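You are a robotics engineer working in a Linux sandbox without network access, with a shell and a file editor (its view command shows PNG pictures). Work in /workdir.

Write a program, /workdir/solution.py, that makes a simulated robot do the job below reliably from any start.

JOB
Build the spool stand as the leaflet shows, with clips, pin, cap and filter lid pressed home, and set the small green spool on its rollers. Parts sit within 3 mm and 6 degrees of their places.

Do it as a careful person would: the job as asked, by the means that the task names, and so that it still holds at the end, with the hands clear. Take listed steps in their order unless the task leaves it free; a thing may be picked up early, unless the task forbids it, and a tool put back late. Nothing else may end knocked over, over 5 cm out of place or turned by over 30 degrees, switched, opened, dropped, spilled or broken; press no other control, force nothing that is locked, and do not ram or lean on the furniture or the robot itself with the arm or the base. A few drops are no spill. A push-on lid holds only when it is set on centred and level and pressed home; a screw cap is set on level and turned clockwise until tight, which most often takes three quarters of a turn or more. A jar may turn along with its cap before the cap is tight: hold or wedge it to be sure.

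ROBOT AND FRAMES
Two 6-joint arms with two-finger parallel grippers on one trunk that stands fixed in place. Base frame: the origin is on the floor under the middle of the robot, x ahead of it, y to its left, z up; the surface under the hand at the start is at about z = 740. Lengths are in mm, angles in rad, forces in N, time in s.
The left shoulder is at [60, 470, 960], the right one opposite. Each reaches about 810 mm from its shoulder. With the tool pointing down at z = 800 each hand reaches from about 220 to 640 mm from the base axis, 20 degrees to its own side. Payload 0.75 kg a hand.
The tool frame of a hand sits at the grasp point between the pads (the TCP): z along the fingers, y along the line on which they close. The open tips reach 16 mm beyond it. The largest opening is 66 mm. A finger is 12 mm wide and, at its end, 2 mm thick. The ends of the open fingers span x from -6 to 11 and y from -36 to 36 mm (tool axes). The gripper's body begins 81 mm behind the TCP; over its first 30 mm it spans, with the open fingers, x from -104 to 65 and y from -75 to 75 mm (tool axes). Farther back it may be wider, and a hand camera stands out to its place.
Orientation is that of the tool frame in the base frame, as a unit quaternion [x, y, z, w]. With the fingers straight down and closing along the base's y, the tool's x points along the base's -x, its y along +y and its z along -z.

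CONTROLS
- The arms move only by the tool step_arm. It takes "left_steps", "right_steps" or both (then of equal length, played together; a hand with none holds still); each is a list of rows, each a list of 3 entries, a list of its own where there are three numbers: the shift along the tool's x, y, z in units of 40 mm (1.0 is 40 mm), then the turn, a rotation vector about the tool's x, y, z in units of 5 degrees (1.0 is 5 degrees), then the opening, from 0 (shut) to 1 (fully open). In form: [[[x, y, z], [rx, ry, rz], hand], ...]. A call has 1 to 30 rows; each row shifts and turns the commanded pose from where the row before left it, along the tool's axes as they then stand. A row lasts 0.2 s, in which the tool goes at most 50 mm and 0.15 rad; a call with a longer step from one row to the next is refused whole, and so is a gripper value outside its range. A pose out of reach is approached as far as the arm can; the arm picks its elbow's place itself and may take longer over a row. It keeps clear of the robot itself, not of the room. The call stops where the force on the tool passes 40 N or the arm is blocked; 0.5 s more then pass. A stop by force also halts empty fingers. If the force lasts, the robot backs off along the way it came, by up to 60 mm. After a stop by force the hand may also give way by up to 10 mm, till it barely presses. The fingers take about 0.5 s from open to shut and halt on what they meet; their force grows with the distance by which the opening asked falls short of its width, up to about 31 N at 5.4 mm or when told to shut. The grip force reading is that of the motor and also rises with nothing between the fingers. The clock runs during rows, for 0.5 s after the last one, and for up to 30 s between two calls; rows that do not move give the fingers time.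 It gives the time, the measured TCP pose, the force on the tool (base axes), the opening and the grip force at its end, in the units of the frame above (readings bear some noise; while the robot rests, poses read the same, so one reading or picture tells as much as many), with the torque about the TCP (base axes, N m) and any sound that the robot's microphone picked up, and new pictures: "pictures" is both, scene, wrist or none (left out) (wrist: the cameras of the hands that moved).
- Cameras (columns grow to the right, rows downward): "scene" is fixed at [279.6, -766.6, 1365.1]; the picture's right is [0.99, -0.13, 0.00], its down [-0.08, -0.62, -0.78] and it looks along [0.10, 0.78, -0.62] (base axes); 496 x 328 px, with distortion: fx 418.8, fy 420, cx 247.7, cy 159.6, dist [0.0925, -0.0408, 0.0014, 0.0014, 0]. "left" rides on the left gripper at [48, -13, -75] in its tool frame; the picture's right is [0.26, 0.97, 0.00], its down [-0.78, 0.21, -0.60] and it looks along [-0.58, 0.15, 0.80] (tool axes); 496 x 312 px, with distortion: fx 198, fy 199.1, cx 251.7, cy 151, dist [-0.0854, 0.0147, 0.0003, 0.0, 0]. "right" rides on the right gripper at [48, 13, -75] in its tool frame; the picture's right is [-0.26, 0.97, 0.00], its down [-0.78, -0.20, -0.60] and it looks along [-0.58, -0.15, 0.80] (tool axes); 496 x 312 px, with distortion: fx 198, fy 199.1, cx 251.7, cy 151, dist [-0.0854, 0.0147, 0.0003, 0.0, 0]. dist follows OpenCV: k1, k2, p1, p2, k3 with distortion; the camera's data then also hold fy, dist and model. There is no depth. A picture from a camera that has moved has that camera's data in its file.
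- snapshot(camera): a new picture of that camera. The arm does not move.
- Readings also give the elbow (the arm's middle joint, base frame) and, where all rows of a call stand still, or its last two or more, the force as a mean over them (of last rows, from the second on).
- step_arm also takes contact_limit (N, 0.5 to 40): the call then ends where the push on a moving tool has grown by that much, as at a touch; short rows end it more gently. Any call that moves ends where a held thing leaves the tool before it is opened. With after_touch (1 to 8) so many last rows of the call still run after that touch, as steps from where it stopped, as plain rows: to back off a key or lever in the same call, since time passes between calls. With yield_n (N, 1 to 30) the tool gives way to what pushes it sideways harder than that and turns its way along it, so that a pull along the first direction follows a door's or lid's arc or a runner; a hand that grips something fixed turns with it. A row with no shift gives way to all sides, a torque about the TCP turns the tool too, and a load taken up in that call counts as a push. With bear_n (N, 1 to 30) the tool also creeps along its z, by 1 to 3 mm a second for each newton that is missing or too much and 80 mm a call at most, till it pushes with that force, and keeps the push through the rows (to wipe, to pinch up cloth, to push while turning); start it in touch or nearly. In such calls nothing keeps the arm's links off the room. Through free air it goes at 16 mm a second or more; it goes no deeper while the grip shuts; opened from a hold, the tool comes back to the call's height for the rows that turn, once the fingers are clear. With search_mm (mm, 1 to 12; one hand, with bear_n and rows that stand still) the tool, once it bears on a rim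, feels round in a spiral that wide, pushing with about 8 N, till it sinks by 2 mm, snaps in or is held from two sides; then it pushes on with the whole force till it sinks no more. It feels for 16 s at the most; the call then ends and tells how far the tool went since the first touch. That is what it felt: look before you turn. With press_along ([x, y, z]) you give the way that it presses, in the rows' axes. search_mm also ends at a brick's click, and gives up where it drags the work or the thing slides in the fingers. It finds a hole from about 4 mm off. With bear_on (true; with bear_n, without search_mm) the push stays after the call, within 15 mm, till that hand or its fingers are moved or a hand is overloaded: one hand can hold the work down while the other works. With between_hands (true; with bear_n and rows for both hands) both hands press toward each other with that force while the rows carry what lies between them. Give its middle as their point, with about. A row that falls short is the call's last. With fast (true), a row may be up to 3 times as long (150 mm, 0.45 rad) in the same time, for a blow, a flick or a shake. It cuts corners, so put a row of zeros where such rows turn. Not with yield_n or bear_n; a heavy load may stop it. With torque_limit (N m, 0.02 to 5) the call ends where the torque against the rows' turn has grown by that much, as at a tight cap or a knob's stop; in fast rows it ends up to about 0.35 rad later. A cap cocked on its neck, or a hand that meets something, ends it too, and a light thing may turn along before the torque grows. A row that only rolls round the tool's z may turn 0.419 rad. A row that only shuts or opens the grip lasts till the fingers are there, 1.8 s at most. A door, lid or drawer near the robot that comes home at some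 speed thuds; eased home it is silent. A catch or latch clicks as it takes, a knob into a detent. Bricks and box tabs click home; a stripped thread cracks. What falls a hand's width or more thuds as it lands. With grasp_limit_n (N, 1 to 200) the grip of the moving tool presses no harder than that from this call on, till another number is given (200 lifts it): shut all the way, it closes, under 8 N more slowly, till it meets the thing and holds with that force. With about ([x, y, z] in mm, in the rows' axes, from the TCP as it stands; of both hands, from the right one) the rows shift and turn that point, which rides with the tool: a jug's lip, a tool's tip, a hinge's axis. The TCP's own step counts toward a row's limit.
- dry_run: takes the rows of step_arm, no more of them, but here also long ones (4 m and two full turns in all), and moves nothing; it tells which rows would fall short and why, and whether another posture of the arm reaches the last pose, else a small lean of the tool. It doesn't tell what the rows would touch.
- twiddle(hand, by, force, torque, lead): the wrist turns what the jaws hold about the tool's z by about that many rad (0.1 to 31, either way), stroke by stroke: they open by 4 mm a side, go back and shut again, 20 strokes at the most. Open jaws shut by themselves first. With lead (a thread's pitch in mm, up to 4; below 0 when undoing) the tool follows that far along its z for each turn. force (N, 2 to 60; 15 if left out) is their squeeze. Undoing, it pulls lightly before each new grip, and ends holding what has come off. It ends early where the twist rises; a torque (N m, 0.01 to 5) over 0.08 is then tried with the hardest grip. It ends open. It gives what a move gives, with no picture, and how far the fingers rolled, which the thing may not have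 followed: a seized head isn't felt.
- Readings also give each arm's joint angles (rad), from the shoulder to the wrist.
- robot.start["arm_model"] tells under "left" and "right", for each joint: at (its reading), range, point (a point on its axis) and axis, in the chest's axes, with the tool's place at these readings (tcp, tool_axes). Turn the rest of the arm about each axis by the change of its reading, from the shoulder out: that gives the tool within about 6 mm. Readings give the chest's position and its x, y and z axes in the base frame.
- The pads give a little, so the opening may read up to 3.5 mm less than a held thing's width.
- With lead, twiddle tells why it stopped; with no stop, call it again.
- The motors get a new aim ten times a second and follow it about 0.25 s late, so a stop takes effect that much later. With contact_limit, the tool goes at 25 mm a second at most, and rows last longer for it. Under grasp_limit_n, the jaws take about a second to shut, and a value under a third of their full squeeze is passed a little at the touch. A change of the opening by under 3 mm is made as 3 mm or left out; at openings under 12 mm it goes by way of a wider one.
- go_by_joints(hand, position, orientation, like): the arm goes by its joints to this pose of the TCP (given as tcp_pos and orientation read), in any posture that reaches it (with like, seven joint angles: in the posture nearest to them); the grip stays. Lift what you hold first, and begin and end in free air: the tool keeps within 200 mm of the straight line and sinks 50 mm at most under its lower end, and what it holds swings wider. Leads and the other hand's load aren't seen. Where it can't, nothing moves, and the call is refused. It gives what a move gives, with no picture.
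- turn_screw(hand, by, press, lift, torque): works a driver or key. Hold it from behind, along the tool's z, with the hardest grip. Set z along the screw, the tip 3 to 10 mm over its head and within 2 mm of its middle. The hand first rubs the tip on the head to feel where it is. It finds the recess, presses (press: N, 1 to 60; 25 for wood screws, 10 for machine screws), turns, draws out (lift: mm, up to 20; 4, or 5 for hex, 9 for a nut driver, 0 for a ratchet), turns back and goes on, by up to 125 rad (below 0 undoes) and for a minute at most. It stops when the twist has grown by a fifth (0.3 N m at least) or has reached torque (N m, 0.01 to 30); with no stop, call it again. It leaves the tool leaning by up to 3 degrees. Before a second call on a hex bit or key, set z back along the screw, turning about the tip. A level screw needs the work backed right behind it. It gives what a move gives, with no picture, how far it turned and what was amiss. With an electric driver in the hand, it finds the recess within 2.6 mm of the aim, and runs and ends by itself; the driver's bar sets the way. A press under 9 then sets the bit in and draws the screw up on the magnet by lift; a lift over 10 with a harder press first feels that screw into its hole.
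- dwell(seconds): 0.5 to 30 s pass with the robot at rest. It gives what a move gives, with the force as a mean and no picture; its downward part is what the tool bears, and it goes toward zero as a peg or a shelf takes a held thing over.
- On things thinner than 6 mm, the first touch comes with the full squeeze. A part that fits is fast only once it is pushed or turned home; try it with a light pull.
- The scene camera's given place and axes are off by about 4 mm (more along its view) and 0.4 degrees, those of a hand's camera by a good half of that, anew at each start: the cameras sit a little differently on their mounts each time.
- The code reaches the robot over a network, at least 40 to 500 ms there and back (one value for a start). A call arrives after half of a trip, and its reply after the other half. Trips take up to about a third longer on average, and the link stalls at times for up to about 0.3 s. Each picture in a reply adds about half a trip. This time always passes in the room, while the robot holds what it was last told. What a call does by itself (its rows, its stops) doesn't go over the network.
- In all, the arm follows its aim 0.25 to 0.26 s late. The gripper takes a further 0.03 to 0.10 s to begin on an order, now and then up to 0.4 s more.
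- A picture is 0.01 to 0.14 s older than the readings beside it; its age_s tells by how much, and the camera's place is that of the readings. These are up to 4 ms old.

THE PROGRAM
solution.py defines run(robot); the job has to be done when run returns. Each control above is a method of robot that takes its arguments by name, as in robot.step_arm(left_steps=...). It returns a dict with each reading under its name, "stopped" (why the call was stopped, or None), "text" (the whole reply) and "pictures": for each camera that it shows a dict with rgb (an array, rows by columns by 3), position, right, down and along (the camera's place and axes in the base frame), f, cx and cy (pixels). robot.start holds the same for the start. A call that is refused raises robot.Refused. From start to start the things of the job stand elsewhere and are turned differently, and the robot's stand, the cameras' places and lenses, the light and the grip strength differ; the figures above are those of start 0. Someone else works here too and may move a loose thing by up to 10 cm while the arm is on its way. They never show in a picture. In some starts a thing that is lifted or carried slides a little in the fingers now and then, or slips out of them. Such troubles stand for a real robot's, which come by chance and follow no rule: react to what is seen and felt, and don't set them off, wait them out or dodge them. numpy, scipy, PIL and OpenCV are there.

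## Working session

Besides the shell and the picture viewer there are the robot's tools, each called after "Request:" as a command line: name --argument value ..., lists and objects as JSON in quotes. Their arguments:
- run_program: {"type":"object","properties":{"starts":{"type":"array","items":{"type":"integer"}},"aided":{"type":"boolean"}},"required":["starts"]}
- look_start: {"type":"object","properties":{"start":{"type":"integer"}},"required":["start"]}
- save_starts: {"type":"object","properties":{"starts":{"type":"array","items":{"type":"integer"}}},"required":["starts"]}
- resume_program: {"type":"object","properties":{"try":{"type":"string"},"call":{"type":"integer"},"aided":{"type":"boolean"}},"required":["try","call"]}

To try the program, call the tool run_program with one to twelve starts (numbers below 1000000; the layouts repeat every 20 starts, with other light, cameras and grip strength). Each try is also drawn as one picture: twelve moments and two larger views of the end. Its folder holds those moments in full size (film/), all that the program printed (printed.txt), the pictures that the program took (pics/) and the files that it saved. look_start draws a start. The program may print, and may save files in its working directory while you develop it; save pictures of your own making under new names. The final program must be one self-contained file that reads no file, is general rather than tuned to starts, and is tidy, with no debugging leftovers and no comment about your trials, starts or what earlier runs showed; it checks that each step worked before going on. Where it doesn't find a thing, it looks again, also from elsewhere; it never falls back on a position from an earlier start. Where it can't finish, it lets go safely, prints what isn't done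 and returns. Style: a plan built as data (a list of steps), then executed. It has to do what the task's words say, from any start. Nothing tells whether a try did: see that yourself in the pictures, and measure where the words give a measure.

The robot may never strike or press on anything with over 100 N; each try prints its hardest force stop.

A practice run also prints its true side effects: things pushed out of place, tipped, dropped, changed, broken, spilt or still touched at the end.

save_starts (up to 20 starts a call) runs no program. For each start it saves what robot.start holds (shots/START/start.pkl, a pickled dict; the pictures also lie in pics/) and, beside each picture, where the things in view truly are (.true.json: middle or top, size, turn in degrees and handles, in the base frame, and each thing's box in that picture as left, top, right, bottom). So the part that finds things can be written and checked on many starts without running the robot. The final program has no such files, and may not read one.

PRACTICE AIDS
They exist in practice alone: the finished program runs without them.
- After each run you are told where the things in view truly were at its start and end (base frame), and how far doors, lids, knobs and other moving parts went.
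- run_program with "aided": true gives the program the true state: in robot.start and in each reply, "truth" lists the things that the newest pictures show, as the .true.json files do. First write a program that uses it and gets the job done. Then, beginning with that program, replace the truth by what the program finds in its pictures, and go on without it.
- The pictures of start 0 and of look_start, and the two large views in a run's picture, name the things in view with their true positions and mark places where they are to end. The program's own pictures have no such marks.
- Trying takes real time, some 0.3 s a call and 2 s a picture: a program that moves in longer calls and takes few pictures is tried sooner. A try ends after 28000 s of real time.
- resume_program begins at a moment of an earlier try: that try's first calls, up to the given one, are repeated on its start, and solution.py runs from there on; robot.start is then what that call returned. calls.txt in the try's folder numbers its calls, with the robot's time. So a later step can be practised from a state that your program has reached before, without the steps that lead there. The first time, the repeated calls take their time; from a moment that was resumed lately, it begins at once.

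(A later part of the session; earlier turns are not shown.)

```bash
cd /workdir && cat src/k_plan.py src/l_shop.py
```

```text
# ---------------------------------------------------------------- the plan

TIPS = np.array([5.4, 0.0, 15.3])


def hold(point, yaw, lean=0.0):
    """The tool's pose with the middle of its finger tips at a point."""
    return shift(*point) @ downward(yaw, lean) @ shift(*-TIPS)


@dataclass
class Part:
    """How a kind of part is held: its width there, how deep the finger tips go, and the tool's possible yaws."""
    kind: str
    side: str
    width: float
    tips: float
    yaws: tuple = range(0, 360, 20)
    shifts: tuple = (0,)
    rolls: tuple = (0,)
    stored_as: str = None
    feels: bool = True

    @property
    def opening(self):
        return min(self.width + 22, FULL_OPENING)

    @property
    def kinds(self):
        return self.kind, self.stored_as

    def held_by(self, hand):
        return 0.65 * self.width - 1 < hand.opening < self.width + 2.5

    def holds(self):
        """Poses of the tool in the part's frame, each with a price."""
        for yaw in self.yaws:
            for lean in range(-10, 41, 5):
                for x in self.shifts:
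                    yield hold((x, 0, self.tips), yaw * DEG, lean * DEG), 0.5 * abs(lean) + 0.3 * abs(x)

    def seats(self, place):
        """The equivalent poses of the part in its place on the base, each with a price."""
        return [(flat(*place, yaw * DEG) @ spin(Y, roll * DEG), 0.4 * abs(roll))
                for yaw in range(0, 360, SYMMETRY.get(self.kind, 20)) for roll in self.rolls]


CHEEK = Part("cheek", "left", 7.6, 33, (0, 180), (0, -12, 12), feels=False)
ROLLER = Part("roller", "left", 22, -6, (90, 270), rolls=range(-30, 31, 5), feels=False)
CLIP = Part("clip", "right", 14, 13.5, (0, 180))
POT = Part("pot", "right", 30, 20)
WAD = Part("wad", "right", 22, 21)
LID = Part("lid", "right", 36, 5)
PIN = Part("pin", "right", 8, 23, stored_as="holder")
PULLEY = Part("pulley", "right", 32, 2.5)
CAP = Part("cap", "right", 16, 4.5)
SPOOL = Part("spool", "left", 45, 30, (0, 180), feels=False)


@dataclass
class Step:
    """One part, its place on the base, and how far above that it first meets its seat or is let go."""
    name: str
    part: Part
    place: tuple
    depth: float
    press: float = 8.0
    fall: float = 0.0
    rides_on: str = None

    @property
    def pressed(self):
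        return self.press > 8


PLAN = [
    *[Step("cheek in its slot", CHEEK, (CRADLE_X, y, -14), 14) for y in both(SLOT_Y)],
    *[Step("roller in its notches", ROLLER, (CRADLE_X + x, 0, 20.7), 21.3) for x in both(NOTCH_X)],
    *[Step("clip over an axle", CLIP, (CRADLE_X + x, y, 26), 12, press=20, rides_on="cheek")
      for x in both(NOTCH_X) for y in both(SLOT_Y)],
    Step("filter pot in its hole", POT, (POT_X, 0, -14), 14),
    Step("wad in the pot", WAD, (POT_X, 0, -10), 30, fall=12),
    Step("lid on the pot", LID, (POT_X, 0, 14), 6, press=26),
    Step("pin in its hole", PIN, (PIN_X, 0, -14), 14, press=32),
    Step("pulley on the pin", PULLEY, (PIN_X, 0, 0), 26),
    Step("cap on the pin", CAP, (PIN_X, 0, 15.5), 10, press=26),
    Step("spool on the rollers", SPOOL, (CRADLE_X, 0, 92.2), 6),
]

# Where a hand looks: x and y (toward its own side), the camera's height, and its swing in degrees.
SURVEY = [(420, 0, 300, 0), (420, 0, 220, 40), (400, 0, 200, -35),
          (430, 300, 260, 0), (460, 300, 250, 40), (430, 300, 240, -40)]
SEARCH = [(x, y, 230, swing) for swing in (15, -35) for x in (340, 490) for y in (0, 150, 300, 450)]


# ---------------------------------------------------------------- the workshop

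FAMILIES = (("cheek",), ("roller",), ("spool",), ("clip",), ("pot", "lid"), ("wad", "cap"), ("pulley",), ("holder",))
CRUISE_Z = 950.0
COMFORT_REACH = 585.0
NUDGED = spread((4, 4, 0), (0, 0, 4))
BASE_HOLDS = [((POT_X, 32.3 * side, -11), yaw, 50.0) for side in (1, -1) for yaw in (0, np.pi)] + [
    ((94.2, 0, -11), yaw, 66.0) for yaw in both(np.pi / 2)]


class Trouble(Exception):
    """Something went wrong that a fresh attempt may mend."""


def lattice(*extents):
    return np.stack(np.meshgrid(*[np.linspace(a, b, 2 + int((b - a) / 14)) for a, b in extents]), -1).reshape(-1, 3)


GRIPPER_BODY = np.vstack([lattice((-17, 17), (-75, 75), (-100, -81)), lattice((20, 65), (-24, 24), (-90, -68)),
                          lattice((-104, 25), (-28, 28), (-140, -103))])
FINGER_SKIN = np.vstack([FINGER_TIP + t * (FINGER_WAIST - FINGER_TIP) for t in np.linspace(0, 1, 9)] + [FINGER_ROOT])


def hand_points(opening):
    return np.vstack([GRIPPER_BODY] + [(FINGER_SKIN + (0, opening / 2, 0)) * (1, side, 1) for side in (1, -1)])


def raised(T, height):
    return shift(z=height) @ T


def lifted(side, T, height):
    """The pose at this height above another, drawn in toward the shoulder if it would be out of reach."""
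    T = raised(T, max(0.0, height - T[2, 3]))
    wrist = T[:3, 3] - HAND_LENGTH * T[:3, 2] - shoulder(side)
    level = np.sqrt(max(594.0 ** 2 - wrist[2] ** 2, 0.0))
    return shift(*(wrist[:2] * min(0.0, level / np.linalg.norm(wrist[:2]) - 1))) @ T


def bearing(side, point):
    away = point - shoulder(side)
    return np.arctan2(away[1], away[0])


def viewpoint(hand, target, height, swing):
    """A tool pose whose camera looks at a point from this height, swung aside from the shoulder's line of sight."""
    for lean in np.arange(-10, 41, 5) * DEG:
        camera = downward(bearing(hand.side, target) + swing, lean) @ hand.camera.value
        camera[:3, 3] = target + camera[:3, 2] * height / camera[2, 2]
        if within_reach(hand.side, camera @ inverse(hand.camera.value)):
            return camera @ inverse(hand.camera.value)
    return None


def lean_needed(side, places, point, yaws):
    """The least lean (degrees) that brings a point of the base within reach, leaning along one of these yaws."""
    away = spots(places, np.array([point]))[:, 0] - shoulder(side)[:2]
    far = np.linalg.norm(away, axis=1)
    along = far if yaws is None else np.max(
        [away[:, 0] * np.cos(places[:, 2] + yaw) + away[:, 1] * np.sin(places[:, 2] + yaw) for yaw in yaws], 0)
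    room = COMFORT_REACH ** 2 - far ** 2 + along ** 2
    needed = np.where(room > 0, along - np.sqrt(np.abs(room)), HAND_LENGTH)
    return np.arcsin(np.clip(needed / HAND_LENGTH, 0, 1)) / DEG


def awkwardness(places):
    along, square = (0, np.pi), np.arange(4) * np.pi / 2
    leans = np.array([lean_needed("left", places, (CRADLE_X, y), along) for y in both(SLOT_Y)]
                     + [lean_needed("left", places, (CRADLE_X + x, 0), None) for x in both(NOTCH_X)]
                     + [lean_needed("right", places, (CRADLE_X + x, y), square) for x in both(NOTCH_X) for y in both(SLOT_Y)]
                     + [lean_needed("right", places, (x, 0), None) for x in (POT_X, PIN_X)])
    return leans.max(0) + 0.4 * leans.mean(0)


class Shop:
    """The two hands and what they know of the table."""

    def __init__(self, robot):
        self.belief, self.ground = Belief(), Ground()
        self.sight = Sight(self.belief)
        self.hands = {side: Hand(robot, side, self.belief) for side in ("left", "right")}
        self.base, self.working, self.seats = None, None, {}
        for hand in self.hands.values():
            self.sight.calibrate_camera(hand)

    def use(self, side):
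        """The hand of this side, once the other one is out of its way."""
        if self.working != side:
            self.park(self.hands["left" if side == "right" else "right"])
            self.working = side
        return self.hands[side]

    def park(self, hand):
        self.travel(hand, shift(330, 0.8 * shoulder(hand.side)[1], 1000) @ downward(0), CRUISE_Z)

    def loose(self, *kinds):
        return [body for body in self.sight.bodies if body.kind in kinds and body not in self.seats]

    def travel(self, hand, goal, height, look=False):
        """Goes up, across and down to a pose, at this height or as much higher as the things in the way need."""
        for height in height + np.arange(8) * 20:
            ways = [lifted(hand.side, hand.pose, height), lifted(hand.side, goal, height)]
            if min(self.clearance(hand, T, hand.grip) for T in hand.path(*ways, 130.0)) > 22:
                break
        if hand.adrift:
            hand.go(ways.pop(0), speed=200.0, free=False)
            hand.resync()
        return hand.go(*ways, goal, speed=200.0, look=look)

    def clearance(self, hand, T, opening, ignored=None):
        """How near the hand and its load come to any known thing in this pose."""
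        loads = [body for body in self.sight.bodies if body.carrier is hand]
        points = carry(T, np.vstack([hand_points(opening)] + [
            carry(load.value, lattice(*zip(load.shape.low, load.shape.high))) for load in loads]))
        near = [body for body in self.sight.bodies if body not in loads + [ignored]
                and np.linalg.norm(body.position - T[:3, 3]) < 170 + body.shape.radius]
        return min([solid.distance(carry(inverse(body.pose), points)).min()
                    for body in near for solid in body.shape.solids if not solid.cut] + [50.0])

    def look_at(self, hand, target, height, swing):
        """Takes a picture of a point of the table; tells whether the hand could get there."""
        for height in height + np.arange(4) * 30:
            T = viewpoint(hand, np.array([*target, TRAY_Z]), height, swing * DEG)
            if T is not None and self.clearance(hand, T, hand.grip) > 25:
                return self.travel(hand, T, min(T[2, 3], CRUISE_Z), look=True)
        return False

    def take_stock(self, hand):
        """Brings what is known of the loose things up to date with the hand's picture."""
        for body in self.sight.bodies:
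            if body.carrier is None and (body is self.base or np.linalg.norm(body.position - hand.position) < 330):
                if not self.sight.track(hand, body, SHOVED if body is self.base else None):
                    if self.sight.missing(hand, body):
                        self.forget(body)
        if self.base is None:
            for self.base in self.sight.discover(hand, ("base",)):
                for body in self.seats:
                    body.carrier = self.base
        for kinds in FAMILIES:
            self.sight.discover(hand, kinds)
        self.sight.mask_whole_fingers(hand)
        self.ground.add(hand, self.base)
        shot(self, hand, 'stock')  # dev

    def forget(self, body):
        log('forget', body.kind, body.position)  # dev
        self.belief.drop(body)
        self.seats.pop(body, None)
        if body is self.base:
            self.base = None

    def look_around(self, side, views, until=lambda: False):
        """Looks from one viewpoint after another, unless what is sought is known."""
        sign = 1 if side == "left" else -1
        for x, y, height, swing in views:
            if not until() and self.look_at(self.use(side), (x, sign * y), height, sign * swing):
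                self.take_stock(self.hands[side])

    def search(self, side, near, found):
        """Looks for something with this hand, around a place first, and then with the other hand."""
        for side in (side, "left" if side == "right" else "right"):
            x, y = near[0], near[1] * (1 if side == "left" else -1)
            views = sorted(SURVEY + SEARCH, key=lambda view: np.hypot(view[0] - x, view[1] - y))
            self.look_around(side, [(x, y, 220, swing) for swing in (0, 40, -40) if y > -120] + views, found)
        return found()

    def find_base(self, side, near=(420, 0)):
        if not self.search(side, near, lambda: self.base is not None):
            raise Trouble("the base is nowhere to be seen")

    def see_base(self, hand, drift=SHOVED):
        """Tracks the base in the newest picture, or else from farther off; tells whether that picture served."""
        if self.sight.track(hand, self.base, drift):
            return True
        log('base unseen %.2f' % self.sight.worth); shot(self, hand, 'nobase', True)  # dev
        place = self.base.position[:2]
        for swing in (0, 35, -35):
            if self.look_at(hand, place, 240, swing) and self.sight.track(hand, self.base, SHOVED):
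                return False
        self.forget(self.base)
        self.find_base(hand.side, place)
        return False

    def place_of_base(self):
        return np.r_[self.base.position[:2], heading(self.base.pose)]

    def best_base_hold(self, route):
        """The hand and hold that take the base farthest along its route."""
        options = []
        for side in self.hands:
            for point, yaw, opening in BASE_HOLDS:
                outer = np.array([point[:2]]) + unit(np.array([point[0] - POT_X, point[1]])) * (opening / 2 + 4)
                room = self.ground.room_at(spots(route, outer))[:, 0]
                for lean in np.arange(-20, 31, 10) * DEG:
                    grip, count = hold(point, yaw, lean), 0
                    tools = [flat(x, y, DECK_Z, turn) @ grip for x, y, turn in route]
                    if not within_reach(side, raised(tools[0], 50)) or room[0] < 3:
                        continue
                    while (count < len(route) and within_reach(side, tools[count]) and room[count] > 1 and
                           abs(joints_for(side, tools[count])[5] - joints_for(side, tools[max(count - 1, 0)])[5]) < 1):
                        count += 1
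                    options.append((count - 0.1 * abs(lean) / DEG, count, side, grip, opening))
        return max(options, key=lambda option: option[0], default=(0, 0, None, None, 0))[1:]

    def position_base(self):
        """Slides the base over the bare table to where both hands reach all its seats with ease."""
        for slides in range(7):
            self.find_base("right")
            self.ground.draw()
            route = self.ground.route(self.place_of_base(), awkwardness)
            now, then = awkwardness(route[[0, -1]])
            count, side, grip, opening = self.best_base_hold(route)
            log('route', len(route), route[0] * (1, 1, 1 / DEG), route[-1] * (1, 1, 1 / DEG), '%.0f -> %.0f' % (now, then), count, side)  # dev
            if now < then + 4 + 2 * slides or count < 2:
                return
            hand = self.use(side)
            if self.grasp_base(hand, grip, opening):
                self.drag_base(hand, route[:count])
                hand.set_grip(opening)
                hand.go(raised(hand.pose, 60), look=True, free=False)
                if self.see_base(hand):
                    self.take_stock(hand)

    def grasp_base(self, hand, grip, opening):
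        """Grips the base between its pot hole and its rim, unless it has been moved meanwhile."""
        hand.grip, expected = opening, self.base.pose
        self.travel(hand, raised(expected @ grip, 50), 880.0, look=True)
        for _ in range(4):
            if not self.see_base(hand) or np.abs(gap(expected, self.base.pose) / NUDGED.clip(1e-2)).max() > 3:
                return False
            above = raised(self.base.pose @ grip, 22)
            if (np.abs(gap(hand.pose, above)[:3]) < (1.5, 1.5, 4)).all():
                break
            hand.settle(above, (1.5, 1.5, 4), look=True)
        hand.go(self.base.pose @ grip, speed=60, free=False)
        log('base down', fmt(gap(hand.pose, self.base.pose @ grip)))  # dev
        if gap(self.base.pose @ grip, hand.pose)[2] < 5:
            hand.set_grip(0)
            if hand.opening > 25:
                return True
            hand.set_grip(opening)
        hand.go(raised(hand.pose, 40), free=False)
        return False

    def drag_base(self, hand, route):
        self.belief.doubt(self.base, spread((1.5, 1.5, 0), (0, 0, 1)))
        grip = inverse(self.base.pose) @ hand.pose
        tools = [flat(x, y, DECK_Z, turn) @ grip for x, y, turn in route]
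        if hand.go(*tools, speed=60, free=False):
            hand.go(shift(*0.8 * gap(hand.pose, tools[-1])[:2]) @ tools[-1], speed=40, free=False)
        T = hand.pose @ inverse(grip)
        log('slid', fmt(gap(T, flat(*route[-1, :2], DECK_Z, route[-1, 2]))), hand.force, notes(hand))  # dev
        self.base.value = flat(T[0, 3], T[1, 3], DECK_Z, heading(T))
        self.belief.doubt(self.base, spread((6, 6, 0), (0, 0, 4)))
        hand.go(hand.pose, free=False)
```

```bash
cd /workdir && cat src/m_fit.py src/z_main.py dev/harness.py tmp/sum.py tmp/grid.py tmp/ed.py dev_vis.py
```

```text
# ---------------------------------------------------------------- fitting one part

SLIPPED = spread((2, 0.5, 2), (2, 5, 2))
PLAY = spread((0.4, 0.3, 0.3), (1.5, 0.3, 0.3))
ASIDE = [(0, 0), (0, 0), (0, 0), (1.2, 0), (0, 1.2), (-1.2, 0), (0, -1.2), (0, 0), (2, 0), (-2, 0)]


class Fitting:
    """One attempt at one step: a part is chosen, fetched, put in its place, and checked."""

    def __init__(self, shop, step):
        self.shop, self.sight, self.belief = shop, shop.sight, shop.belief
        self.step, self.part = step, step.part
        self.hand = self.body = self.grip = self.seat = None

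    def run(self):
        self.choose()
        try:
            self.pick()
            self.bring()
            self.insert()
        finally:
            self.let_go()
        self.check()

    def hindrance(self, hand, T, opening, body):
        """A price for working in this pose, rising as the hand nears things or the ends of its reach."""
        if not (within_reach(hand.side, T) and within_reach(hand.side, raised(T, 30))):
            return np.inf
        q, room = joints_for(hand.side, T), self.shop.clearance(hand, T, opening, body)
        back = carry(T, GRIPPER_BODY) @ (1, 0, -0.3) + 0.3 * TABLE_Z
        return (max(0, 12 - room) ** 2 / 2 + 20 * max(0, 0.75 - q[2]) + 1.5 * abs(q[5])
                + max(0, back.max() - 590) / 5)

    def ways(self, hand):
        """Each way for a hand to take a part to its place: its price, the body, the hold and the seat."""
        prices, seats = {}, self.part.seats(self.step.place)
        bodies = self.shop.loose(*self.part.kinds)
        for body in [body for body in bodies if body.carrier is self.shop.base] or bodies:
            for grip, price in self.part.holds():
                price += self.hindrance(hand, body.pose @ grip, self.part.opening, body)
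                for seat, more in seats if np.isfinite(price) else []:
                    T = self.shop.base.pose @ seat @ grip
                    key = tuple(np.round(T.ravel(), 2))
                    if key not in prices:
                        prices[key] = self.hindrance(hand, T, self.part.width + 8, body)
                    yield price + more + prices[key], hand, body, grip, seat

    def choose(self):
        ways = [way for hand in self.shop.hands.values() for way in self.ways(hand) if np.isfinite(way[0])]
        if not ways:
            raise Trouble("no hand reaches both the part and its place")
        price, self.hand, self.body, self.grip, self.seat = min(ways, key=lambda way: way[0])
        log('==', self.step.name, self.hand.side, 'price %.0f lean %.0f/%.0f' % (price, np.arccos(-self.grip[2, 2]) / DEG, np.arccos(-(self.seat @ self.grip)[2, 2]) / DEG))  # dev
        self.shop.use(self.hand.side)

    def pick(self):
        hand, body = self.hand, self.body
        hand.grip, T = self.part.opening, body.pose @ self.grip
        self.shop.travel(hand, lifted(hand.side, T, T[2, 3] + 50), T[2, 3] + 50, look=True)
        seen = self.sight.track(hand, body, NUDGED)
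        log('hover', seen, '%.2f' % self.sight.worth, fmt(gap(T, body.pose @ self.grip))); shot(self.shop, hand, body.kind + '_hover', True)  # dev
        if not seen and not self.part.stored_as and self.sight.missing(hand, body):
            self.shop.forget(body)
            raise Trouble("the part is no longer where it was")
        hand.go(raised(body.pose @ self.grip, 25), body.pose @ self.grip, speed=80, look=True)
        seen = self.sight.track(hand, body, NUDGED)
        log('around', seen, '%.2f' % self.sight.worth, fmt(gap(hand.pose, body.pose @ self.grip))); shot(self.shop, hand, body.kind + '_around', True)  # dev
        if np.abs(gap(hand.pose, body.pose @ self.grip)[:3]).max() > 1.0:
            hand.settle(body.pose @ self.grip, 1.0)
        hand.set_grip(0, look=True)
        self.belief.doubt(body, spread((1.0, 1.0, 0.2), (0.7, 0.7, 1.5)))
        seen = self.sight.track(hand, body, NUDGED)
        log('shut', hand.opening, hand.squeeze, seen, '%.2f' % self.sight.worth, fmt(gap(hand.pose, body.pose @ self.grip))); shot(self.shop, hand, body.kind + '_shut', True)  # dev
        self.sight.vacated.append(body.position)
        self.belief.hand_over(body, hand)
        self.belief.doubt(body, spread(0.3, 1.0))
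        body.kind = self.part.kind
        self.expect_held()
        hand.go(raised(hand.pose, 30), speed=80, free=False)
        self.expect_held()

    def expect_held(self):
        if self.hand.lost or not self.part.held_by(self.hand):
            raise Trouble("the part is not in the fingers")

    def place(self):
        """The part's place in the room, as the part that it rides on stands now."""
        base, guide = self.shop.base, self.guide()
        if guide is None:
            return base.pose @ self.seat
        return shift(*(guide.pose @ inverse(self.shop.seats[guide]) @ self.seat)[:3, 3]) @ pose(
            turn=(base.pose @ self.seat)[:3, :3])

    def guide(self):
        guides = [body for body in self.shop.seats if body.kind == self.step.rides_on]
        return min(guides, key=lambda body: np.linalg.norm((body.value - self.seat)[:3, 3]), default=None)

    def goal(self, height, aside=(0, 0)):
        """The tool's pose with the part this high above its place."""
        return shift(*aside, height) @ self.place() @ inverse(self.body.value)

    def height(self):
        return self.body.position[2] - self.place()[2, 3]

    def refresh(self):
        """Tracks the base, the guide and the held part in the newest picture."""
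        self.expect_held()
        self.belief.doubt(self.shop.base, spread((0.2, 0.2, 0), (0, 0, 0.1)))
        self.belief.doubt(self.body, spread((0.15, 0.05, 0.15), 0.3))
        seen = self.sight.track(self.hand, self.shop.base, NUDGED)
        worths = [self.sight.worth * seen]  # dev
        if self.guide() is not None:
            self.belief.doubt(self.guide(), PLAY / 2)
            seen = self.sight.track(self.hand, self.guide())
            worths += [self.sight.worth * seen]  # dev
        seen = self.sight.track(self.hand, self.body, SLIPPED)
        log('see', ' '.join('%.2f' % w for w in worths + [self.sight.worth * seen]), fmt(gap(self.place(), self.body.pose)), 'in hand', fmt(gap(inverse(self.grip), self.body.value))); shot(self.shop, self.hand, self.body.kind + '_see', True)  # dev

    def bring(self):
        """Carries the part to a place above its seat from which the base shows."""
        for _ in range(3):
            above = lifted(self.hand.side, self.goal(0), self.goal(self.step.depth + 35)[2, 3])
            self.shop.use(self.hand.side)
            self.shop.travel(self.hand, above, above[2, 3], look=True)
            self.expect_held()
            if self.shop.see_base(self.hand) and np.linalg.norm(gap(above, self.goal(0))[:2]) < 40:
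                break
        self.refresh()

    def insert(self):
        """Puts the part home, backing off and aiming anew whenever it catches on the way."""
        mouth, hover = self.step.depth, self.step.depth + 6
        for count, aside in enumerate(ASIDE):
            self.take_aim(hover, aside)
            if hover < mouth or self.enter(aside, feel=count % 2 and self.part.feels):
                if self.lower(aside, count):
                    return
                hover = 7 if self.step.pressed and count % 3 < 2 else mouth + 6
            self.hand.go(self.goal(hover + 9 * (hover > mouth)), speed=60, free=False)
        raise Trouble("the part does not go home")

    def take_aim(self, height, aside):
        hand, free = self.hand, height > self.step.depth
        hand.go(self.goal(height, aside), speed=60, look=True, free=free)
        self.refresh()
        for _ in range(3):
            if np.linalg.norm(gap(hand.pose, self.goal(height, aside))[:2]) > 1.5:
                hand.go(self.goal(height - 1, aside), speed=60, free=free)
                log('aim', fmt(gap(self.place(), self.body.pose)))  # dev

    def enter(self, aside, feel):
        """Lowers the part past the mouth of its seat, if need be feeling for it; tells whether it went in."""
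        hand, mouth = self.hand, self.step.depth
        hand.go(self.goal(mouth - 6, aside), speed=30, free=False)
        log('try', fmt(gap(self.place(), self.body.pose)), hand.force, notes(hand))  # dev
        if feel and self.height() > mouth - 2.5:
            hand.bear(8, search_mm=4)
            log('search', fmt(gap(self.place(), self.body.pose)), hand.force, notes(hand)[:90])  # dev
        self.expect_held()
        return hand.snapped or self.height() < mouth - 2.5

    def lower(self, aside, count):
        """Takes the part to the bottom of its seat and presses a push fit till it snaps; tells whether it is home."""
        hand, step = self.hand, self.step
        for push in (0, *np.arange(8, step.press + 4 * min(count, 3) + 1, 6).clip(0, 34)):
            if hand.snapped:
                return True
            hand.go(self.goal(step.fall - 1.5, aside), speed=30, push=push, free=False)
            log('press', push, fmt(gap(self.place(), self.body.pose)), hand.force, notes(hand))  # dev
            self.expect_held()
            if not step.pressed and self.height() < step.fall + 1.5:
                return True
        return hand.snapped or (not step.pressed and self.height() < step.fall + 3)

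    def let_go(self):
        hand, body = self.hand, self.body
        if body.carrier is hand:
            held = self.part.held_by(hand) and not hand.lost
            self.belief.hand_over(body, self.shop.base)
            hand.go(hand.pose, free=False)
            hand.set_grip(self.part.width + 12)
            if not held:
                self.shop.forget(body)
        hand.go(raised(hand.pose, 45), speed=80, look=True, free=False)

    def check(self):
        """Looks whether the part sits in its place; from then on it counts as part of the stand."""
        hand, body = self.hand, self.body
        body.correct(np.r_[0, 0, -self.step.fall, 0, 0, 0])
        self.belief.doubt(body, spread((0.7, 0.7, 1.5), 2))
        self.sight.track(hand, self.shop.base, NUDGED)
        seen = self.sight.track(hand, body, spread(3, 5))
        off = gap(self.seat, body.value)
        log('left', seen, '%.2f' % self.sight.worth, fmt(off), 'snapped' * hand.snapped); shot(self.shop, hand, body.kind + '_left', True)  # dev
        if seen and off[2] > 3 and not hand.snapped:
            raise Trouble("the part stands proud of its place")
        self.shop.seats[body] = body.value = self.seat
        self.belief.reset(body, PLAY)


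# ---------------------------------------------------------------- the job

ATTEMPTS = 5


def carry_out(shop, step, needed):
    """Does one step of the plan, in several attempts if need be."""
    part, near = step.part, np.array([400.0, 0.6 * shoulder(step.part.side)[1]])
    for attempt in range(1, ATTEMPTS + 1):
        fitting = Fitting(shop, step)
        try:
            shop.find_base(part.side)
            shop.search(part.side, near, lambda: len(shop.loose(*part.kinds)) >= needed)
            if not shop.loose(*part.kinds):
                raise Trouble("the part is nowhere to be seen")
            return fitting.run()
        except Trouble as trouble:
            print(f"{step.name}, attempt {attempt}: {trouble}")
            if fitting.body is None or attempt == ATTEMPTS:
                raise
            near = fitting.body.position[:2]


def run(robot):
    robot = Tap(robot)  # dev
    shop, undone = Shop(robot), list(PLAN)
    try:
        for side in ("right", "left"):
            shop.look_around(side, SURVEY)
        log(' '.join('%s%s' % (b.kind, b.position[:2]) for b in shop.sight.bodies))  # dev
        shop.position_base()
        while undone:
            dump(shop, 'ck%03d.pkl' % robot.calls)  # dev
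            carry_out(shop, undone[0], sum(step.part is undone[0].part for step in undone))
            undone.pop(0)
    except (Trouble, robot.Refused) as trouble:
        print(f"Giving up: {trouble}. Not done: {', '.join(step.name for step in undone)}.")
    else:
        print("The spool stand is built and the spool is on its rollers.")
    for hand in shop.hands.values():
        shop.park(hand)
    finish(shop)  # dev


# ================================================================ DEV HARNESS
import io, pickle, time, traceback, os
np.set_printoptions(suppress=True, precision=1, linewidth=170)


TAPS = []


class Tap:
    def __init__(self, robot, calls=0):
        self._robot, self.calls, self.pics, self.last = robot, calls, 0, robot.start
        TAPS[:] = [self]

    def __getattr__(self, name):
        f = getattr(self._robot, name)
        if name not in ("step_arm", "dwell", "go_by_joints", "snapshot", "dry_run", "twiddle"):
            return f

        def call(*a, **k):
            self.calls += 1
            r = f(*a, **k)
            self.last = r
            self.pics += len(r.get("pictures") or {})
            return r
        return call


class Pk(pickle.Pickler):
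    def persistent_id(self, o):
        if isinstance(o, Tap) or type(o).__name__ == 'NoRobot':
            return ("robot", "")
        if isinstance(o, type) and globals().get(o.__name__) is o and o.__module__ == __name__:
            return ("cls", o.__name__)
        return None


class NoRobot:
    calls = 0


def dump(obj, name):
    with open(name, "wb") as f:
        Pk(f, 4).dump(obj)


def load(name, robot=None):
    class Un(pickle.Unpickler):
        def persistent_load(self, p):
            return (robot or NoRobot()) if p[0] == "robot" else globals()[p[1]]
    with open(name, "rb") as f:
        return Un(f).load()


def _view_state(v):
    d = dict(v.__dict__)
    d["light"] = np.float16(d["light"])
    return d


def _view_restore(v, d):
    v.__dict__.update(d)
    v.light = np.float32(v.light)


View.__getstate__, View.__setstate__ = _view_state, _view_restore
Hand.__getstate__ = lambda h: {**h.__dict__, "reply": {k: v for k, v in h.reply.items() if k != "pictures"}}


def draw(hand, sightings, scale=2, hidden=True):
    v = hand.view
    im = (np.clip(v.light, 0, 1) ** (1 / 2.4) * 255).astype(np.uint8)[..., ::-1].copy()
    im = cv2.resize(im, None, fx=scale, fy=scale, interpolation=cv2.INTER_CUBIC)
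    for b, e in sightings:
        T = inverse(hand.camera.pose) @ b.pose
        px = v.project(carry(T, e.points))
        good = (np.abs(e.misses(v, T)[0]) < 1) & (e.strength > 0.1) if e.strength is not None else np.ones(len(px), bool)
        for p, g in zip(px, good):
            cv2.circle(im, tuple(int(a) for a in np.rint(((p + 0.5) * scale - 0.5) * 8)), 6, (0, 255, 0) if g else (0, 0, 255), -1, cv2.LINE_AA, 3)
    return im[::-1, ::-1].copy()


def overlay(sight, hand, scale=2, bodies=None):
    out = []
    sight.mask_fingers(hand)
    for b in (sight.bodies if bodies is None else bodies):
        placed = sight.placed(hand, b)
        if carry(placed[0][1], b.shape.middle)[2] > 10:
            e = visible_edges(hand.view, placed, 0)
            if len(e.points) > 1:
                e.search(hand.view, placed[0][1], 2)
                out.append((b, e))
    return draw(hand, out, scale)


def shot(shop, hand, tag, state=False):
    if hand.view is None:
        return
    name = "v%04d_%s" % (hand.robot.calls, tag)
    cv2.imwrite(name + ".jpg", overlay(shop.sight, hand), [cv2.IMWRITE_JPEG_QUALITY, 88])
    if state:
        shots, shop.ground.shots = shop.ground.shots, []
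        dump(shop, name + ".pkl")
        shop.ground.shots = shots


def fmt(g):
    return "[%.1f %.1f %.1f | %.1f %.1f %.1f]" % (*g[:3], *(np.asarray(g[3:]) / DEG))


def raw(hand, tag):
    cv2.imwrite("r%04d_%s.png" % (hand.robot.calls, tag), hand.reply["pictures"][hand.side]["rgb"][::-1, ::-1, 2::-1])


def resume(robot, path):
    robot = Tap(robot, int(''.join(c for c in os.path.basename(path) if c.isdigit())[:4]))
    return robot, load('/workdir/runs/' + path, robot)


def notes(hand):
    return ' / '.join(l for l in hand.reply['text'].split('\n') if not l.startswith(('left_', 'right_', 'chest', 'time_s')) and 'joints allow' not in l and 'picture' not in l and 'stops so far' not in l)


LOG = []
_send = Hand.send


def _logged_send(self, commands, look=False, **options):
    ok = _send(self, commands, look, **options)
    r = self.reply
    LOG.append(dict(call=self.robot.calls, side=self.side, command=self.command, reading=self.reading, force=self.force, pose=self.pose,
                    torque=np.array(r[self.side + "_torque"]), notes=notes(self), options=options, t=r["time_s"], ok=ok, last=commands[-1]))
    return ok


Hand.send = _logged_send


def save_log():
    pickle.dump(LOG, open('log.pkl', 'wb'))


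def log(*a):
    print('%3d' % (TAPS[0].calls if TAPS else 0), *a)


def finish(shop):
    save_log()
    for side in ('right', 'left'):
        pass
    print('.' + '\n' * 2500)
import sys,glob,re
for d in sorted(glob.glob(f'/workdir/runs/{sys.argv[1]}*/')):
    L=[l.rstrip() for l in open(d+'printed.txt') if l.strip()]
    print('##',d.split('/')[-2]);cur='';out=[]
    for l in L:
        w=l.split()
        if len(w)<2 or w[1]=='found':continue
        if w[1]=='==': out.append(f"{w[0]}:{w[2]}({w[-5][0]}{w[-3]},{w[-1]})");continue
        if w[1] in('try','search','press'):
            if out: out[-1]+={'try':'t','search':'s','press':'p'}[w[1]]
            if 'stopped' in l and w[1]!='search': out.append('\n   !'+l[:200]+'\n  ')
        elif w[1] in ('hover','around','shut'):
            if 'False' in l and out: out[-1]+=w[1][0].upper()
        elif w[1]=='see':
            if ' 0.00 ' in l.split('[')[0] and out: out[-1]+='?'+''.join('01'[x!='0.00'] for x in l.split('[')[0].split()[2:])
        elif w[1]=='left':
            if 'False' in l: out[-1]+='L'
        elif w[1] in('aim','slid') or w[1:3]==['base','down']: pass
        elif w[1].startswith('base['): out.append('%d things\n  '%l.count('['))
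        else: out.append('\n   !'+l[:150]+'\n  ')
    print('  ',re.sub(r'\n\s*\n','\n',' '.join(out)))
import sys,cv2,numpy as np,glob
cols=int(sys.argv[1]);k=1320/cols/992
ims=[]
for n in sys.argv[2:]:
    if not n.isdigit(): d=n;continue
    f=sorted(glob.glob(f'/workdir/runs/{d}/v{int(n):04d}_*.jpg'))[-1]
    im=cv2.resize(cv2.imread(f),None,fx=k,fy=k,interpolation=cv2.INTER_AREA)
    cv2.putText(im,d[9:]+' '+f.split('/')[-1][1:-4],(4,14),0,0.5,(0,255,255),1);ims.append(im)
while len(ims)%cols: ims.append(ims[0]*0)
cv2.imwrite('/workdir/tmp/m.png',np.vstack([np.hstack(ims[i:i+cols]) for i in range(0,len(ims),cols)]))
def sub(f,a,b,n=1):
    s=open(f).read();assert s.count(a)>=1,(f,a);open(f,'w').write(s.replace(a,b,n))
def between(f,a,b,new):
    s=open(f).read();i=s.index(a);j=s.index(b,i+1) if b else len(s);open(f,'w').write(s[:i]+new+s[j:])
import glob,pickle,sys,time,json
for f in sorted(glob.glob('/workdir/src/[a-y]*.py'))+['/workdir/dev/harness.py']: exec(compile(open(f).read(),f,'exec'))
from tools_montage import montage
np.set_printoptions(suppress=True,precision=2,linewidth=170)
NAMES={'spool stand base':'base','side cheek':'cheek','spool roller':'roller','filter pot':'pot','filter wad':'wad','guide pulley':'pulley','small green spool':'spool','axle clip':'clip','filter lid':'lid','pulley pin':'holder','pin cap':'cap'}
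def start_truth(i):
    T={}
    for c in ['scene','left','right']:
        for t in json.load(open(f'/workdir/shots/{i%20}/pics/000_{c}.true.json'))['things']:
            if t['name'] in NAMES: T[(t['name'],tuple(t['centre']))]=(NAMES[t['name']],flat(*t['centre'][:2],REST_HEIGHT.get(NAMES[t['name']],744),t['yaw']*DEG))
    return list(T.values())
def error_of(b,truth):
    c=[T for k,T in truth if k==b.kind]
    if not c: return np.full(4,np.nan)
    T=min(c,key=lambda T:np.linalg.norm(T[:3,3]-b.position))
    return np.r_[b.position-T[:3,3],wrap(heading(b.pose)-heading(T),SYMMETRY.get(b.kind,1e-3)*DEG)/DEG]
```

```bash
cd /workdir && python3 tmp/sum.py 022; for s in 20 21 23 24 26 27; do echo $s; ls runs/022_start$s | wc -l; ls runs/022_start$s | grep jpg | tail -2; du -sh runs/022_start$s; done; df -h /workdir | tail -1
```

```text
## 022_start20
   17 things
   ! 18 route 36 [433.   59.9  91.6] [425.  -12.1 -23.4] 53 -> 11 36 left
   ! 19 route 36 [433.2  59.8  91.6] [425.2 -12.2 -23.4] 53 -> 11 36 left
   ! 35 route 5 [419.4 -14.5 -22.3] [427.4  -6.5 -22.3] 10 -> 14 5 right
   35:cheek(l3,0/0)AS 
   ! 43 forget cheek [282.2 136.  743.9]
   !cheek in its slot, attempt 1: the part is not in the fingers
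   44:cheek(l4,0/0)tp 57:cheek(l8,10/10)?01tpptpptppptpppptpppptpppptpppptpppptppp 126:roller(l2,0/0)tp 142:roller(l8,0/5)tp 156:clip(r22,0/0)tppp 172:clip(r52,25/25) 
   !179 base unseen 0.25
   !182 base unseen 0.00
   !185 base unseen 0.00
  ?011tpppp 200:clip(r22,0/0)?011tpppp 221:clip(r58,30/30)?011t?011tpppp 240:filter(r24,5/5)tp 255:wad(r67,5/5)tp 268:lid(r13,5/5)tppp 284:pin(r13,10/10)S 
   !292 forget pin [ 509.9 -162.5  743.8]
   !pin in its hole, attempt 1: the part is not in the fingers
   !pin in its hole, attempt 2: the part is nowhere to be seen
   !Giving up: the part is nowhere to be seen. Not done: pin in its hole, pulley on the pin, cap on the pin, spool on the rollers.
  
## 022_start21
   16 things
   ! 18 route 37 [481.4  92.2 -75. ] [377.4  12.2 -20. ] 104 -> 8 37 left
   ! 31 route 12 [393.7  23.3 -21. ] [377.7  -8.7  -6. ] 14 -> 9 12 left
   31:cheek(l3,0/0)tp 45:cheek(l8,10/10)tp 57:roller(l2,0/0)tp 68:roller(l6,0/0)tp 82:clip(r22,0/0)tpppp 
   !clip over an axle, attempt 1: no hand reaches both the part and its place
   !Giving up: no hand reaches both the part and its place. Not done: clip over an axle, clip over an axle, clip over an axle, filter pot in its hole, wad
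  
## 022_start23
   16 things
   ! 18 route 37 [488.5  40.1  68.1] [424.5 -15.9 -26.9] 101 -> 10 37 left
   ! 19 route 37 [488.8  39.7  68. ] [424.8 -16.3 -27. ] 101 -> 10 37 left
   ! 32 route 7 [439.2  -2.9 -25.7] [423.2 -18.9 -25.7] 16 -> 8 7 right
   32:cheek(l4,0/0)tpptpptppptppppttpppptpppptpppptt 
   !cheek in its slot, attempt 1: the part does not go home
   112:cheek(l3,0/0)H 
   !113 forget cheek [382.9  -8.8 769.9]
   !cheek in its slot, attempt 2: the part is no longer where it was
   115:cheek(l2,0/0)AS 
   !122 forget cheek [281.   97.7 744. ]
   !cheek in its slot, attempt 3: the part is not in the fingers
   129:cheek(r2,0/0)HAS 
   !139 forget cheek [360.3 -54.3 744. ]
   !cheek in its slot, attempt 4: the part is not in the fingers
   145:cheek(r2,0/0)HAS 
   !153 forget cheek [362.3 -55.  744. ]
   !cheek in its slot, attempt 5: the part is not in the fingers
   !Giving up: the part is not in the fingers. Not done: cheek in its slot, cheek in its slot, roller in its notches, roller in its notches, clip over an 
  
## 022_start24
   16 things
   ! 18 route 60 [482.5 -15.2 105.5] [354.5 -55.2 285.5] 51 -> 2 33 left
   ! 31 route 29 [ 423.4  -22.9 -144.1] [359.4 -54.9 -74.1] 96 -> 3 29 right
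   ! 43 route 7 [368.  -45.2 -85.4] [352.  -61.2 -85.4] 11 -> 4 7 right
   43:cheek(l3,0/0)tttp 62:cheek(l10,0/0)?01tp 76:roller(l2,0/0)tp 89:roller(l8,0/5)tp 100:clip(r20,0/0) 
   !106 base unseen 0.00
   !108 base unseen 0.00
   !110 base unseen 0.00
  ?011tppp 122:clip(r33,10/10)tpp 138:clip(r21,0/0)tppp 157:clip(r21,0/0)tppp 172:filter(r18,0/0)tp 187:wad(r64,0/0)tp 201:lid(r11,0/0)tpp 216:pin(r5,0/0)?10?10t?10ts 
   !230 forget pin [ 371.1 -151.1  753. ]
   !pin in its hole, attempt 1: the part is not in the fingers
   !266 forget base [368.4 -42.6 760.1]
   !Traceback (most recent call last):
   !  File "<frozen runpy>", line 203, in _run_module_as_main
   !  File "<frozen runpy>", line 88, in _run_code
   !    got = runpy.run_path("solution.py")["run"](Robot())
   !  File "solution.py", line 1849, in run
   !    carry_out(shop, undone[0], sum(step.part is undone[0].part for step in undone))
   !  File "solution.py", line 1831, in carry_out
   !    return fitting.run()
   !  File "solution.py", line 1479, in run
   !  File "solution.py", line 1512, in choose
   !    ways = [way for hand in self.shop.hands.values() for way in self.ways(hand) if np.isfinite(way[0])]
   !  File "solution.py", line 1505, in ways
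   !    T = self.shop.base.pose @ seat @ grip
   !AttributeError: 'NoneType' object has no attribute 'pose'
  
## 022_start26
   16 things
   ! 18 route 23 [438.2  55.   24.1] [406.2 -25.   -5.9] 54 -> 12 23 left
   ! 19 base unseen 0.00
   ! 22 forget base [438.2  55.  759.8]
   ! 26 route 22 [437.   62.6  21.9] [413.    6.6 -23.1] 56 -> 13 22 left
   ! 27 base unseen 0.00
   ! 30 forget base [437.   62.6 759.9]
   ! 34 route 24 [439.4  66.5  21.9] [407.4   2.5 -23.1] 58 -> 11 24 left
   ! 35 base unseen 0.00
   ! 38 forget base [439.4  66.5 759.9]
   ! 48 route 24 [442.1  55.1  23.6] [402.1  -0.9 -21.4] 55 -> 9 24 left
   ! 49 base unseen 0.00
   ! 50 route 24 [440.3  65.2  21.6] [408.3   1.2 -23.4] 58 -> 11 24 left
   ! 51 base unseen 0.00
   ! 52 route 24 [440.3  64.5  21.6] [408.3   0.5 -23.4] 58 -> 10 24 left
   ! 53 base unseen 0.00
   ! 54 route 24 [440.3  63.9  21.5] [408.3  -0.1 -23.5] 57 -> 10 24 left
   ! 55 base unseen 0.00
   56:cheek(l4,0/0)HAS 
   ! 64 forget cheek [266.9 376.4 744. ]
   !cheek in its slot, attempt 1: the part is not in the fingers
   65:cheek(l4,0/0) 
   ! 73 base unseen 0.00
   ! 75 base unseen 0.00
   ! 77 base unseen 0.00
  ?01t?01t?01tt?01t?01t?01tttt 
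   !cheek in its slot, attempt 2: the part does not go home
   119:cheek(r6,5/5)S 
   !129 forget cheek [393.5   7.9 774.1]
   !cheek in its slot, attempt 3: the part is not in the fingers
   136:cheek(l3,0/0)HAS 
   !142 forget cheek [278.6 119.3 744. ]
   !cheek in its slot, attempt 4: the part is not in the fingers
   148:cheek(r5,5/5)tp 164:cheek(l4,0/0)tp 183:roller(l1,0/0)tp 198:roller(l1,0/0)tp 211:clip(r20,0/0)tpppp 230:clip(r30,5/5)tpppp?001ppppppppptpppppppppppp?011pppppp?011tpppppp?011pppppp?011pppppp?011tpppppp 
   !clip over an axle, attempt 1: the part does not go home
   330:clip(l22,0/0)H 
   !333 forget clip [364.2  62.3 798.5]
   !clip over an axle, attempt 2: the part is no longer where it was
   386:clip(r30,5/5)?011tppp 
   !406 forget cheek [ 283.7 -257.   744. ]
   452:clip(r38,15/15)tpp 
   !472 forget cheek [ 283.9 -259.7  744. ]
   !clip over an axle, attempt 1: the part is nowhere to be seen
   !Giving up: the part is nowhere to be seen. Not done: clip over an axle, filter pot in its hole, wad in the pot, lid on the pot, pin in its hole, pulle
  
## 022_start27
   16 things
   ! 18 route 38 [429.1 -10.3 111.9] [381.1 -26.3 -23.1] 36 -> 0 38 left
   ! 38 route 9 [384.8 -38.9  -5.5] [384.8 -22.9 -25.5] 11 -> 0 9 right
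   ! 53 route 3 [381.5 -25.2 -21.3] [381.5 -25.2 -21.3] 0 -> 0 3 right
   53:cheek(l2,0/0)ttttttp 89:cheek(l9,10/10)?01t?01tp 111:roller(l3,0/0)tpptpp?10tpp 141:roller(l5,0/0)tp 154:clip(r22,0/0)ttppp 177:clip(r22,0/0)tppp 192:clip(r22,0/0)tpp 206:clip(r23,0/0) 
   !212 base unseen 0.00
   !214 base unseen 0.00
   !216 base unseen 0.00
  ?011tpppp?011ppp 236:filter(r18,0/0)ttpptp 261:wad(r64,0/0)tp 276:lid(r11,0/0)ttpp 294:pin(r6,0/0)?10?10t?10tspppppp?10ppppp 
   !323 press 26 [2.4 2.5 6.7 | 0.2 -1.2 0.7] [-12.8 -11.7   0.2] stopped in row 3 (right hand): the force on the tool passed its limit at 40 N (the readings are from after the stop); the commanded pose i
  pp?10tpppppppp 
   !337 press 34 [3.3 1.3 6.6 | -0.5 -1.2 0.6] [-13.5 -12.    1.8] stopped in row 3 (right hand): the force on the tool passed its limit at 41 N (the readings are from after the stop); the commanded pose 
  ?10ppppppp 
   !349 press 34 [5.4 3.8 5.8 | -0.0 -1.5 0.4] [-10.8 -10.    0.6] stopped in row 3 (right hand): the force on the tool passed its limit at 40 N (the readings are from after the stop); the commanded pose 
  p?10pppppp 
   !361 press 32 [1.7 0.2 6.5 | -0.4 -0.8 0.5] [-13.5 -12.5   0.2] stopped in row 3 (right hand): the force on the tool passed its limit at 40 N (the readings are from after the stop); the commanded pose 
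  pp?10tpppp 
   !375 forget pin [474.7 -66.5 738.3]
   !pin in its hole, attempt 1: the part is not in the fingers
   !394 forget base [381.7 -25.7 760.2]
   !Traceback (most recent call last):
   !  File "<frozen runpy>", line 203, in _run_module_as_main
   !  File "<frozen runpy>", line 88, in _run_code
   !    got = runpy.run_path("solution.py")["run"](Robot())
   !  File "solution.py", line 1849, in run
   !    carry_out(shop, undone[0], sum(step.part is undone[0].part for step in undone))
   !  File "solution.py", line 1831, in carry_out
   !    return fitting.run()
   !  File "solution.py", line 1479, in run
   !  File "solution.py", line 1512, in choose
   !    ways = [way for hand in self.shop.hands.values() for way in self.ways(hand) if np.isfinite(way[0])]
   !  File "solution.py", line 1505, in ways
   !    T = self.shop.base.pose @ seat @ grip
   !AttributeError: 'NoneType' object has no attribute 'pose'
  
20
247
v0340_stock.jpg
v0341_stock.jpg
416M	runs/022_start20
21
86
v0090_clip_see.jpg
v0098_clip_left.jpg
181M	runs/022_start21
23
80
v0148_cheek_around.jpg
v0151_cheek_shut.jpg
79M	runs/022_start23
24
223
v0270_stock.jpg
v0271_stock.jpg
414M	runs/022_start24
26
379
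v0517_stock.jpg
v0518_stock.jpg
861M	runs/022_start26
27
238
v0397_stock.jpg
v0398_stock.jpg
446M	runs/022_start27
/dev/vda        252G  7.9G   74G  10% /
```

View /workdir/start0/pics/000_scene.png

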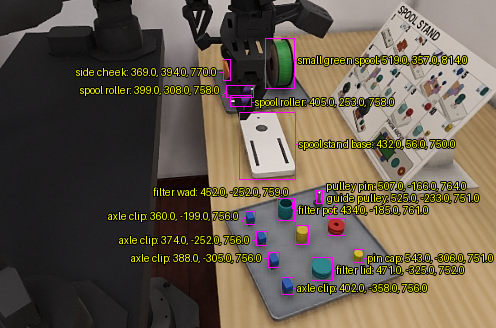

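```bash
cd /workdir && ls runs/022_start26 | grep jpg | head -30 | tr '\n' ' '; ls runs/022_start20 | grep nobase | tr '\n' ' '; ls runs/022_start24 | grep nobase | tr '\n' ' '; ls runs/022_start27 | grep nobase | tr '\n' ' '; python3 tmp/grid.py 2 022_start26 19 27 022_start20 179 022_start24 106 022_start27 212 022_start26 73 && echo ok
```

```text
v0006_stock.jpg v0007_stock.jpg v0008_stock.jpg v0009_stock.jpg v0010_stock.jpg v0011_stock.jpg v0013_stock.jpg v0014_stock.jpg v0015_stock.jpg v0016_stock.jpg v0017_stock.jpg v0018_stock.jpg v0019_nobase.jpg v0023_stock.jpg v0024_stock.jpg v0025_stock.jpg v0026_stock.jpg v0027_nobase.jpg v0031_stock.jpg v0032_stock.jpg v0033_stock.jpg v0034_stock.jpg v0035_nobase.jpg v0039_stock.jpg v0040_stock.jpg v0041_stock.jpg v0042_stock.jpg v0043_stock.jpg v0044_stock.jpg v0045_stock.jpg v0179_nobase.jpg v0179_nobase.pkl v0182_nobase.jpg v0182_nobase.pkl v0185_nobase.jpg v0185_nobase.pkl v0106_nobase.jpg v0106_nobase.pkl v0108_nobase.jpg v0108_nobase.pkl v0110_nobase.jpg v0110_nobase.pkl v0212_nobase.jpg v0212_nobase.pkl v0214_nobase.jpg v0214_nobase.pkl v0216_nobase.jpg v0216_nobase.pkl ok
```

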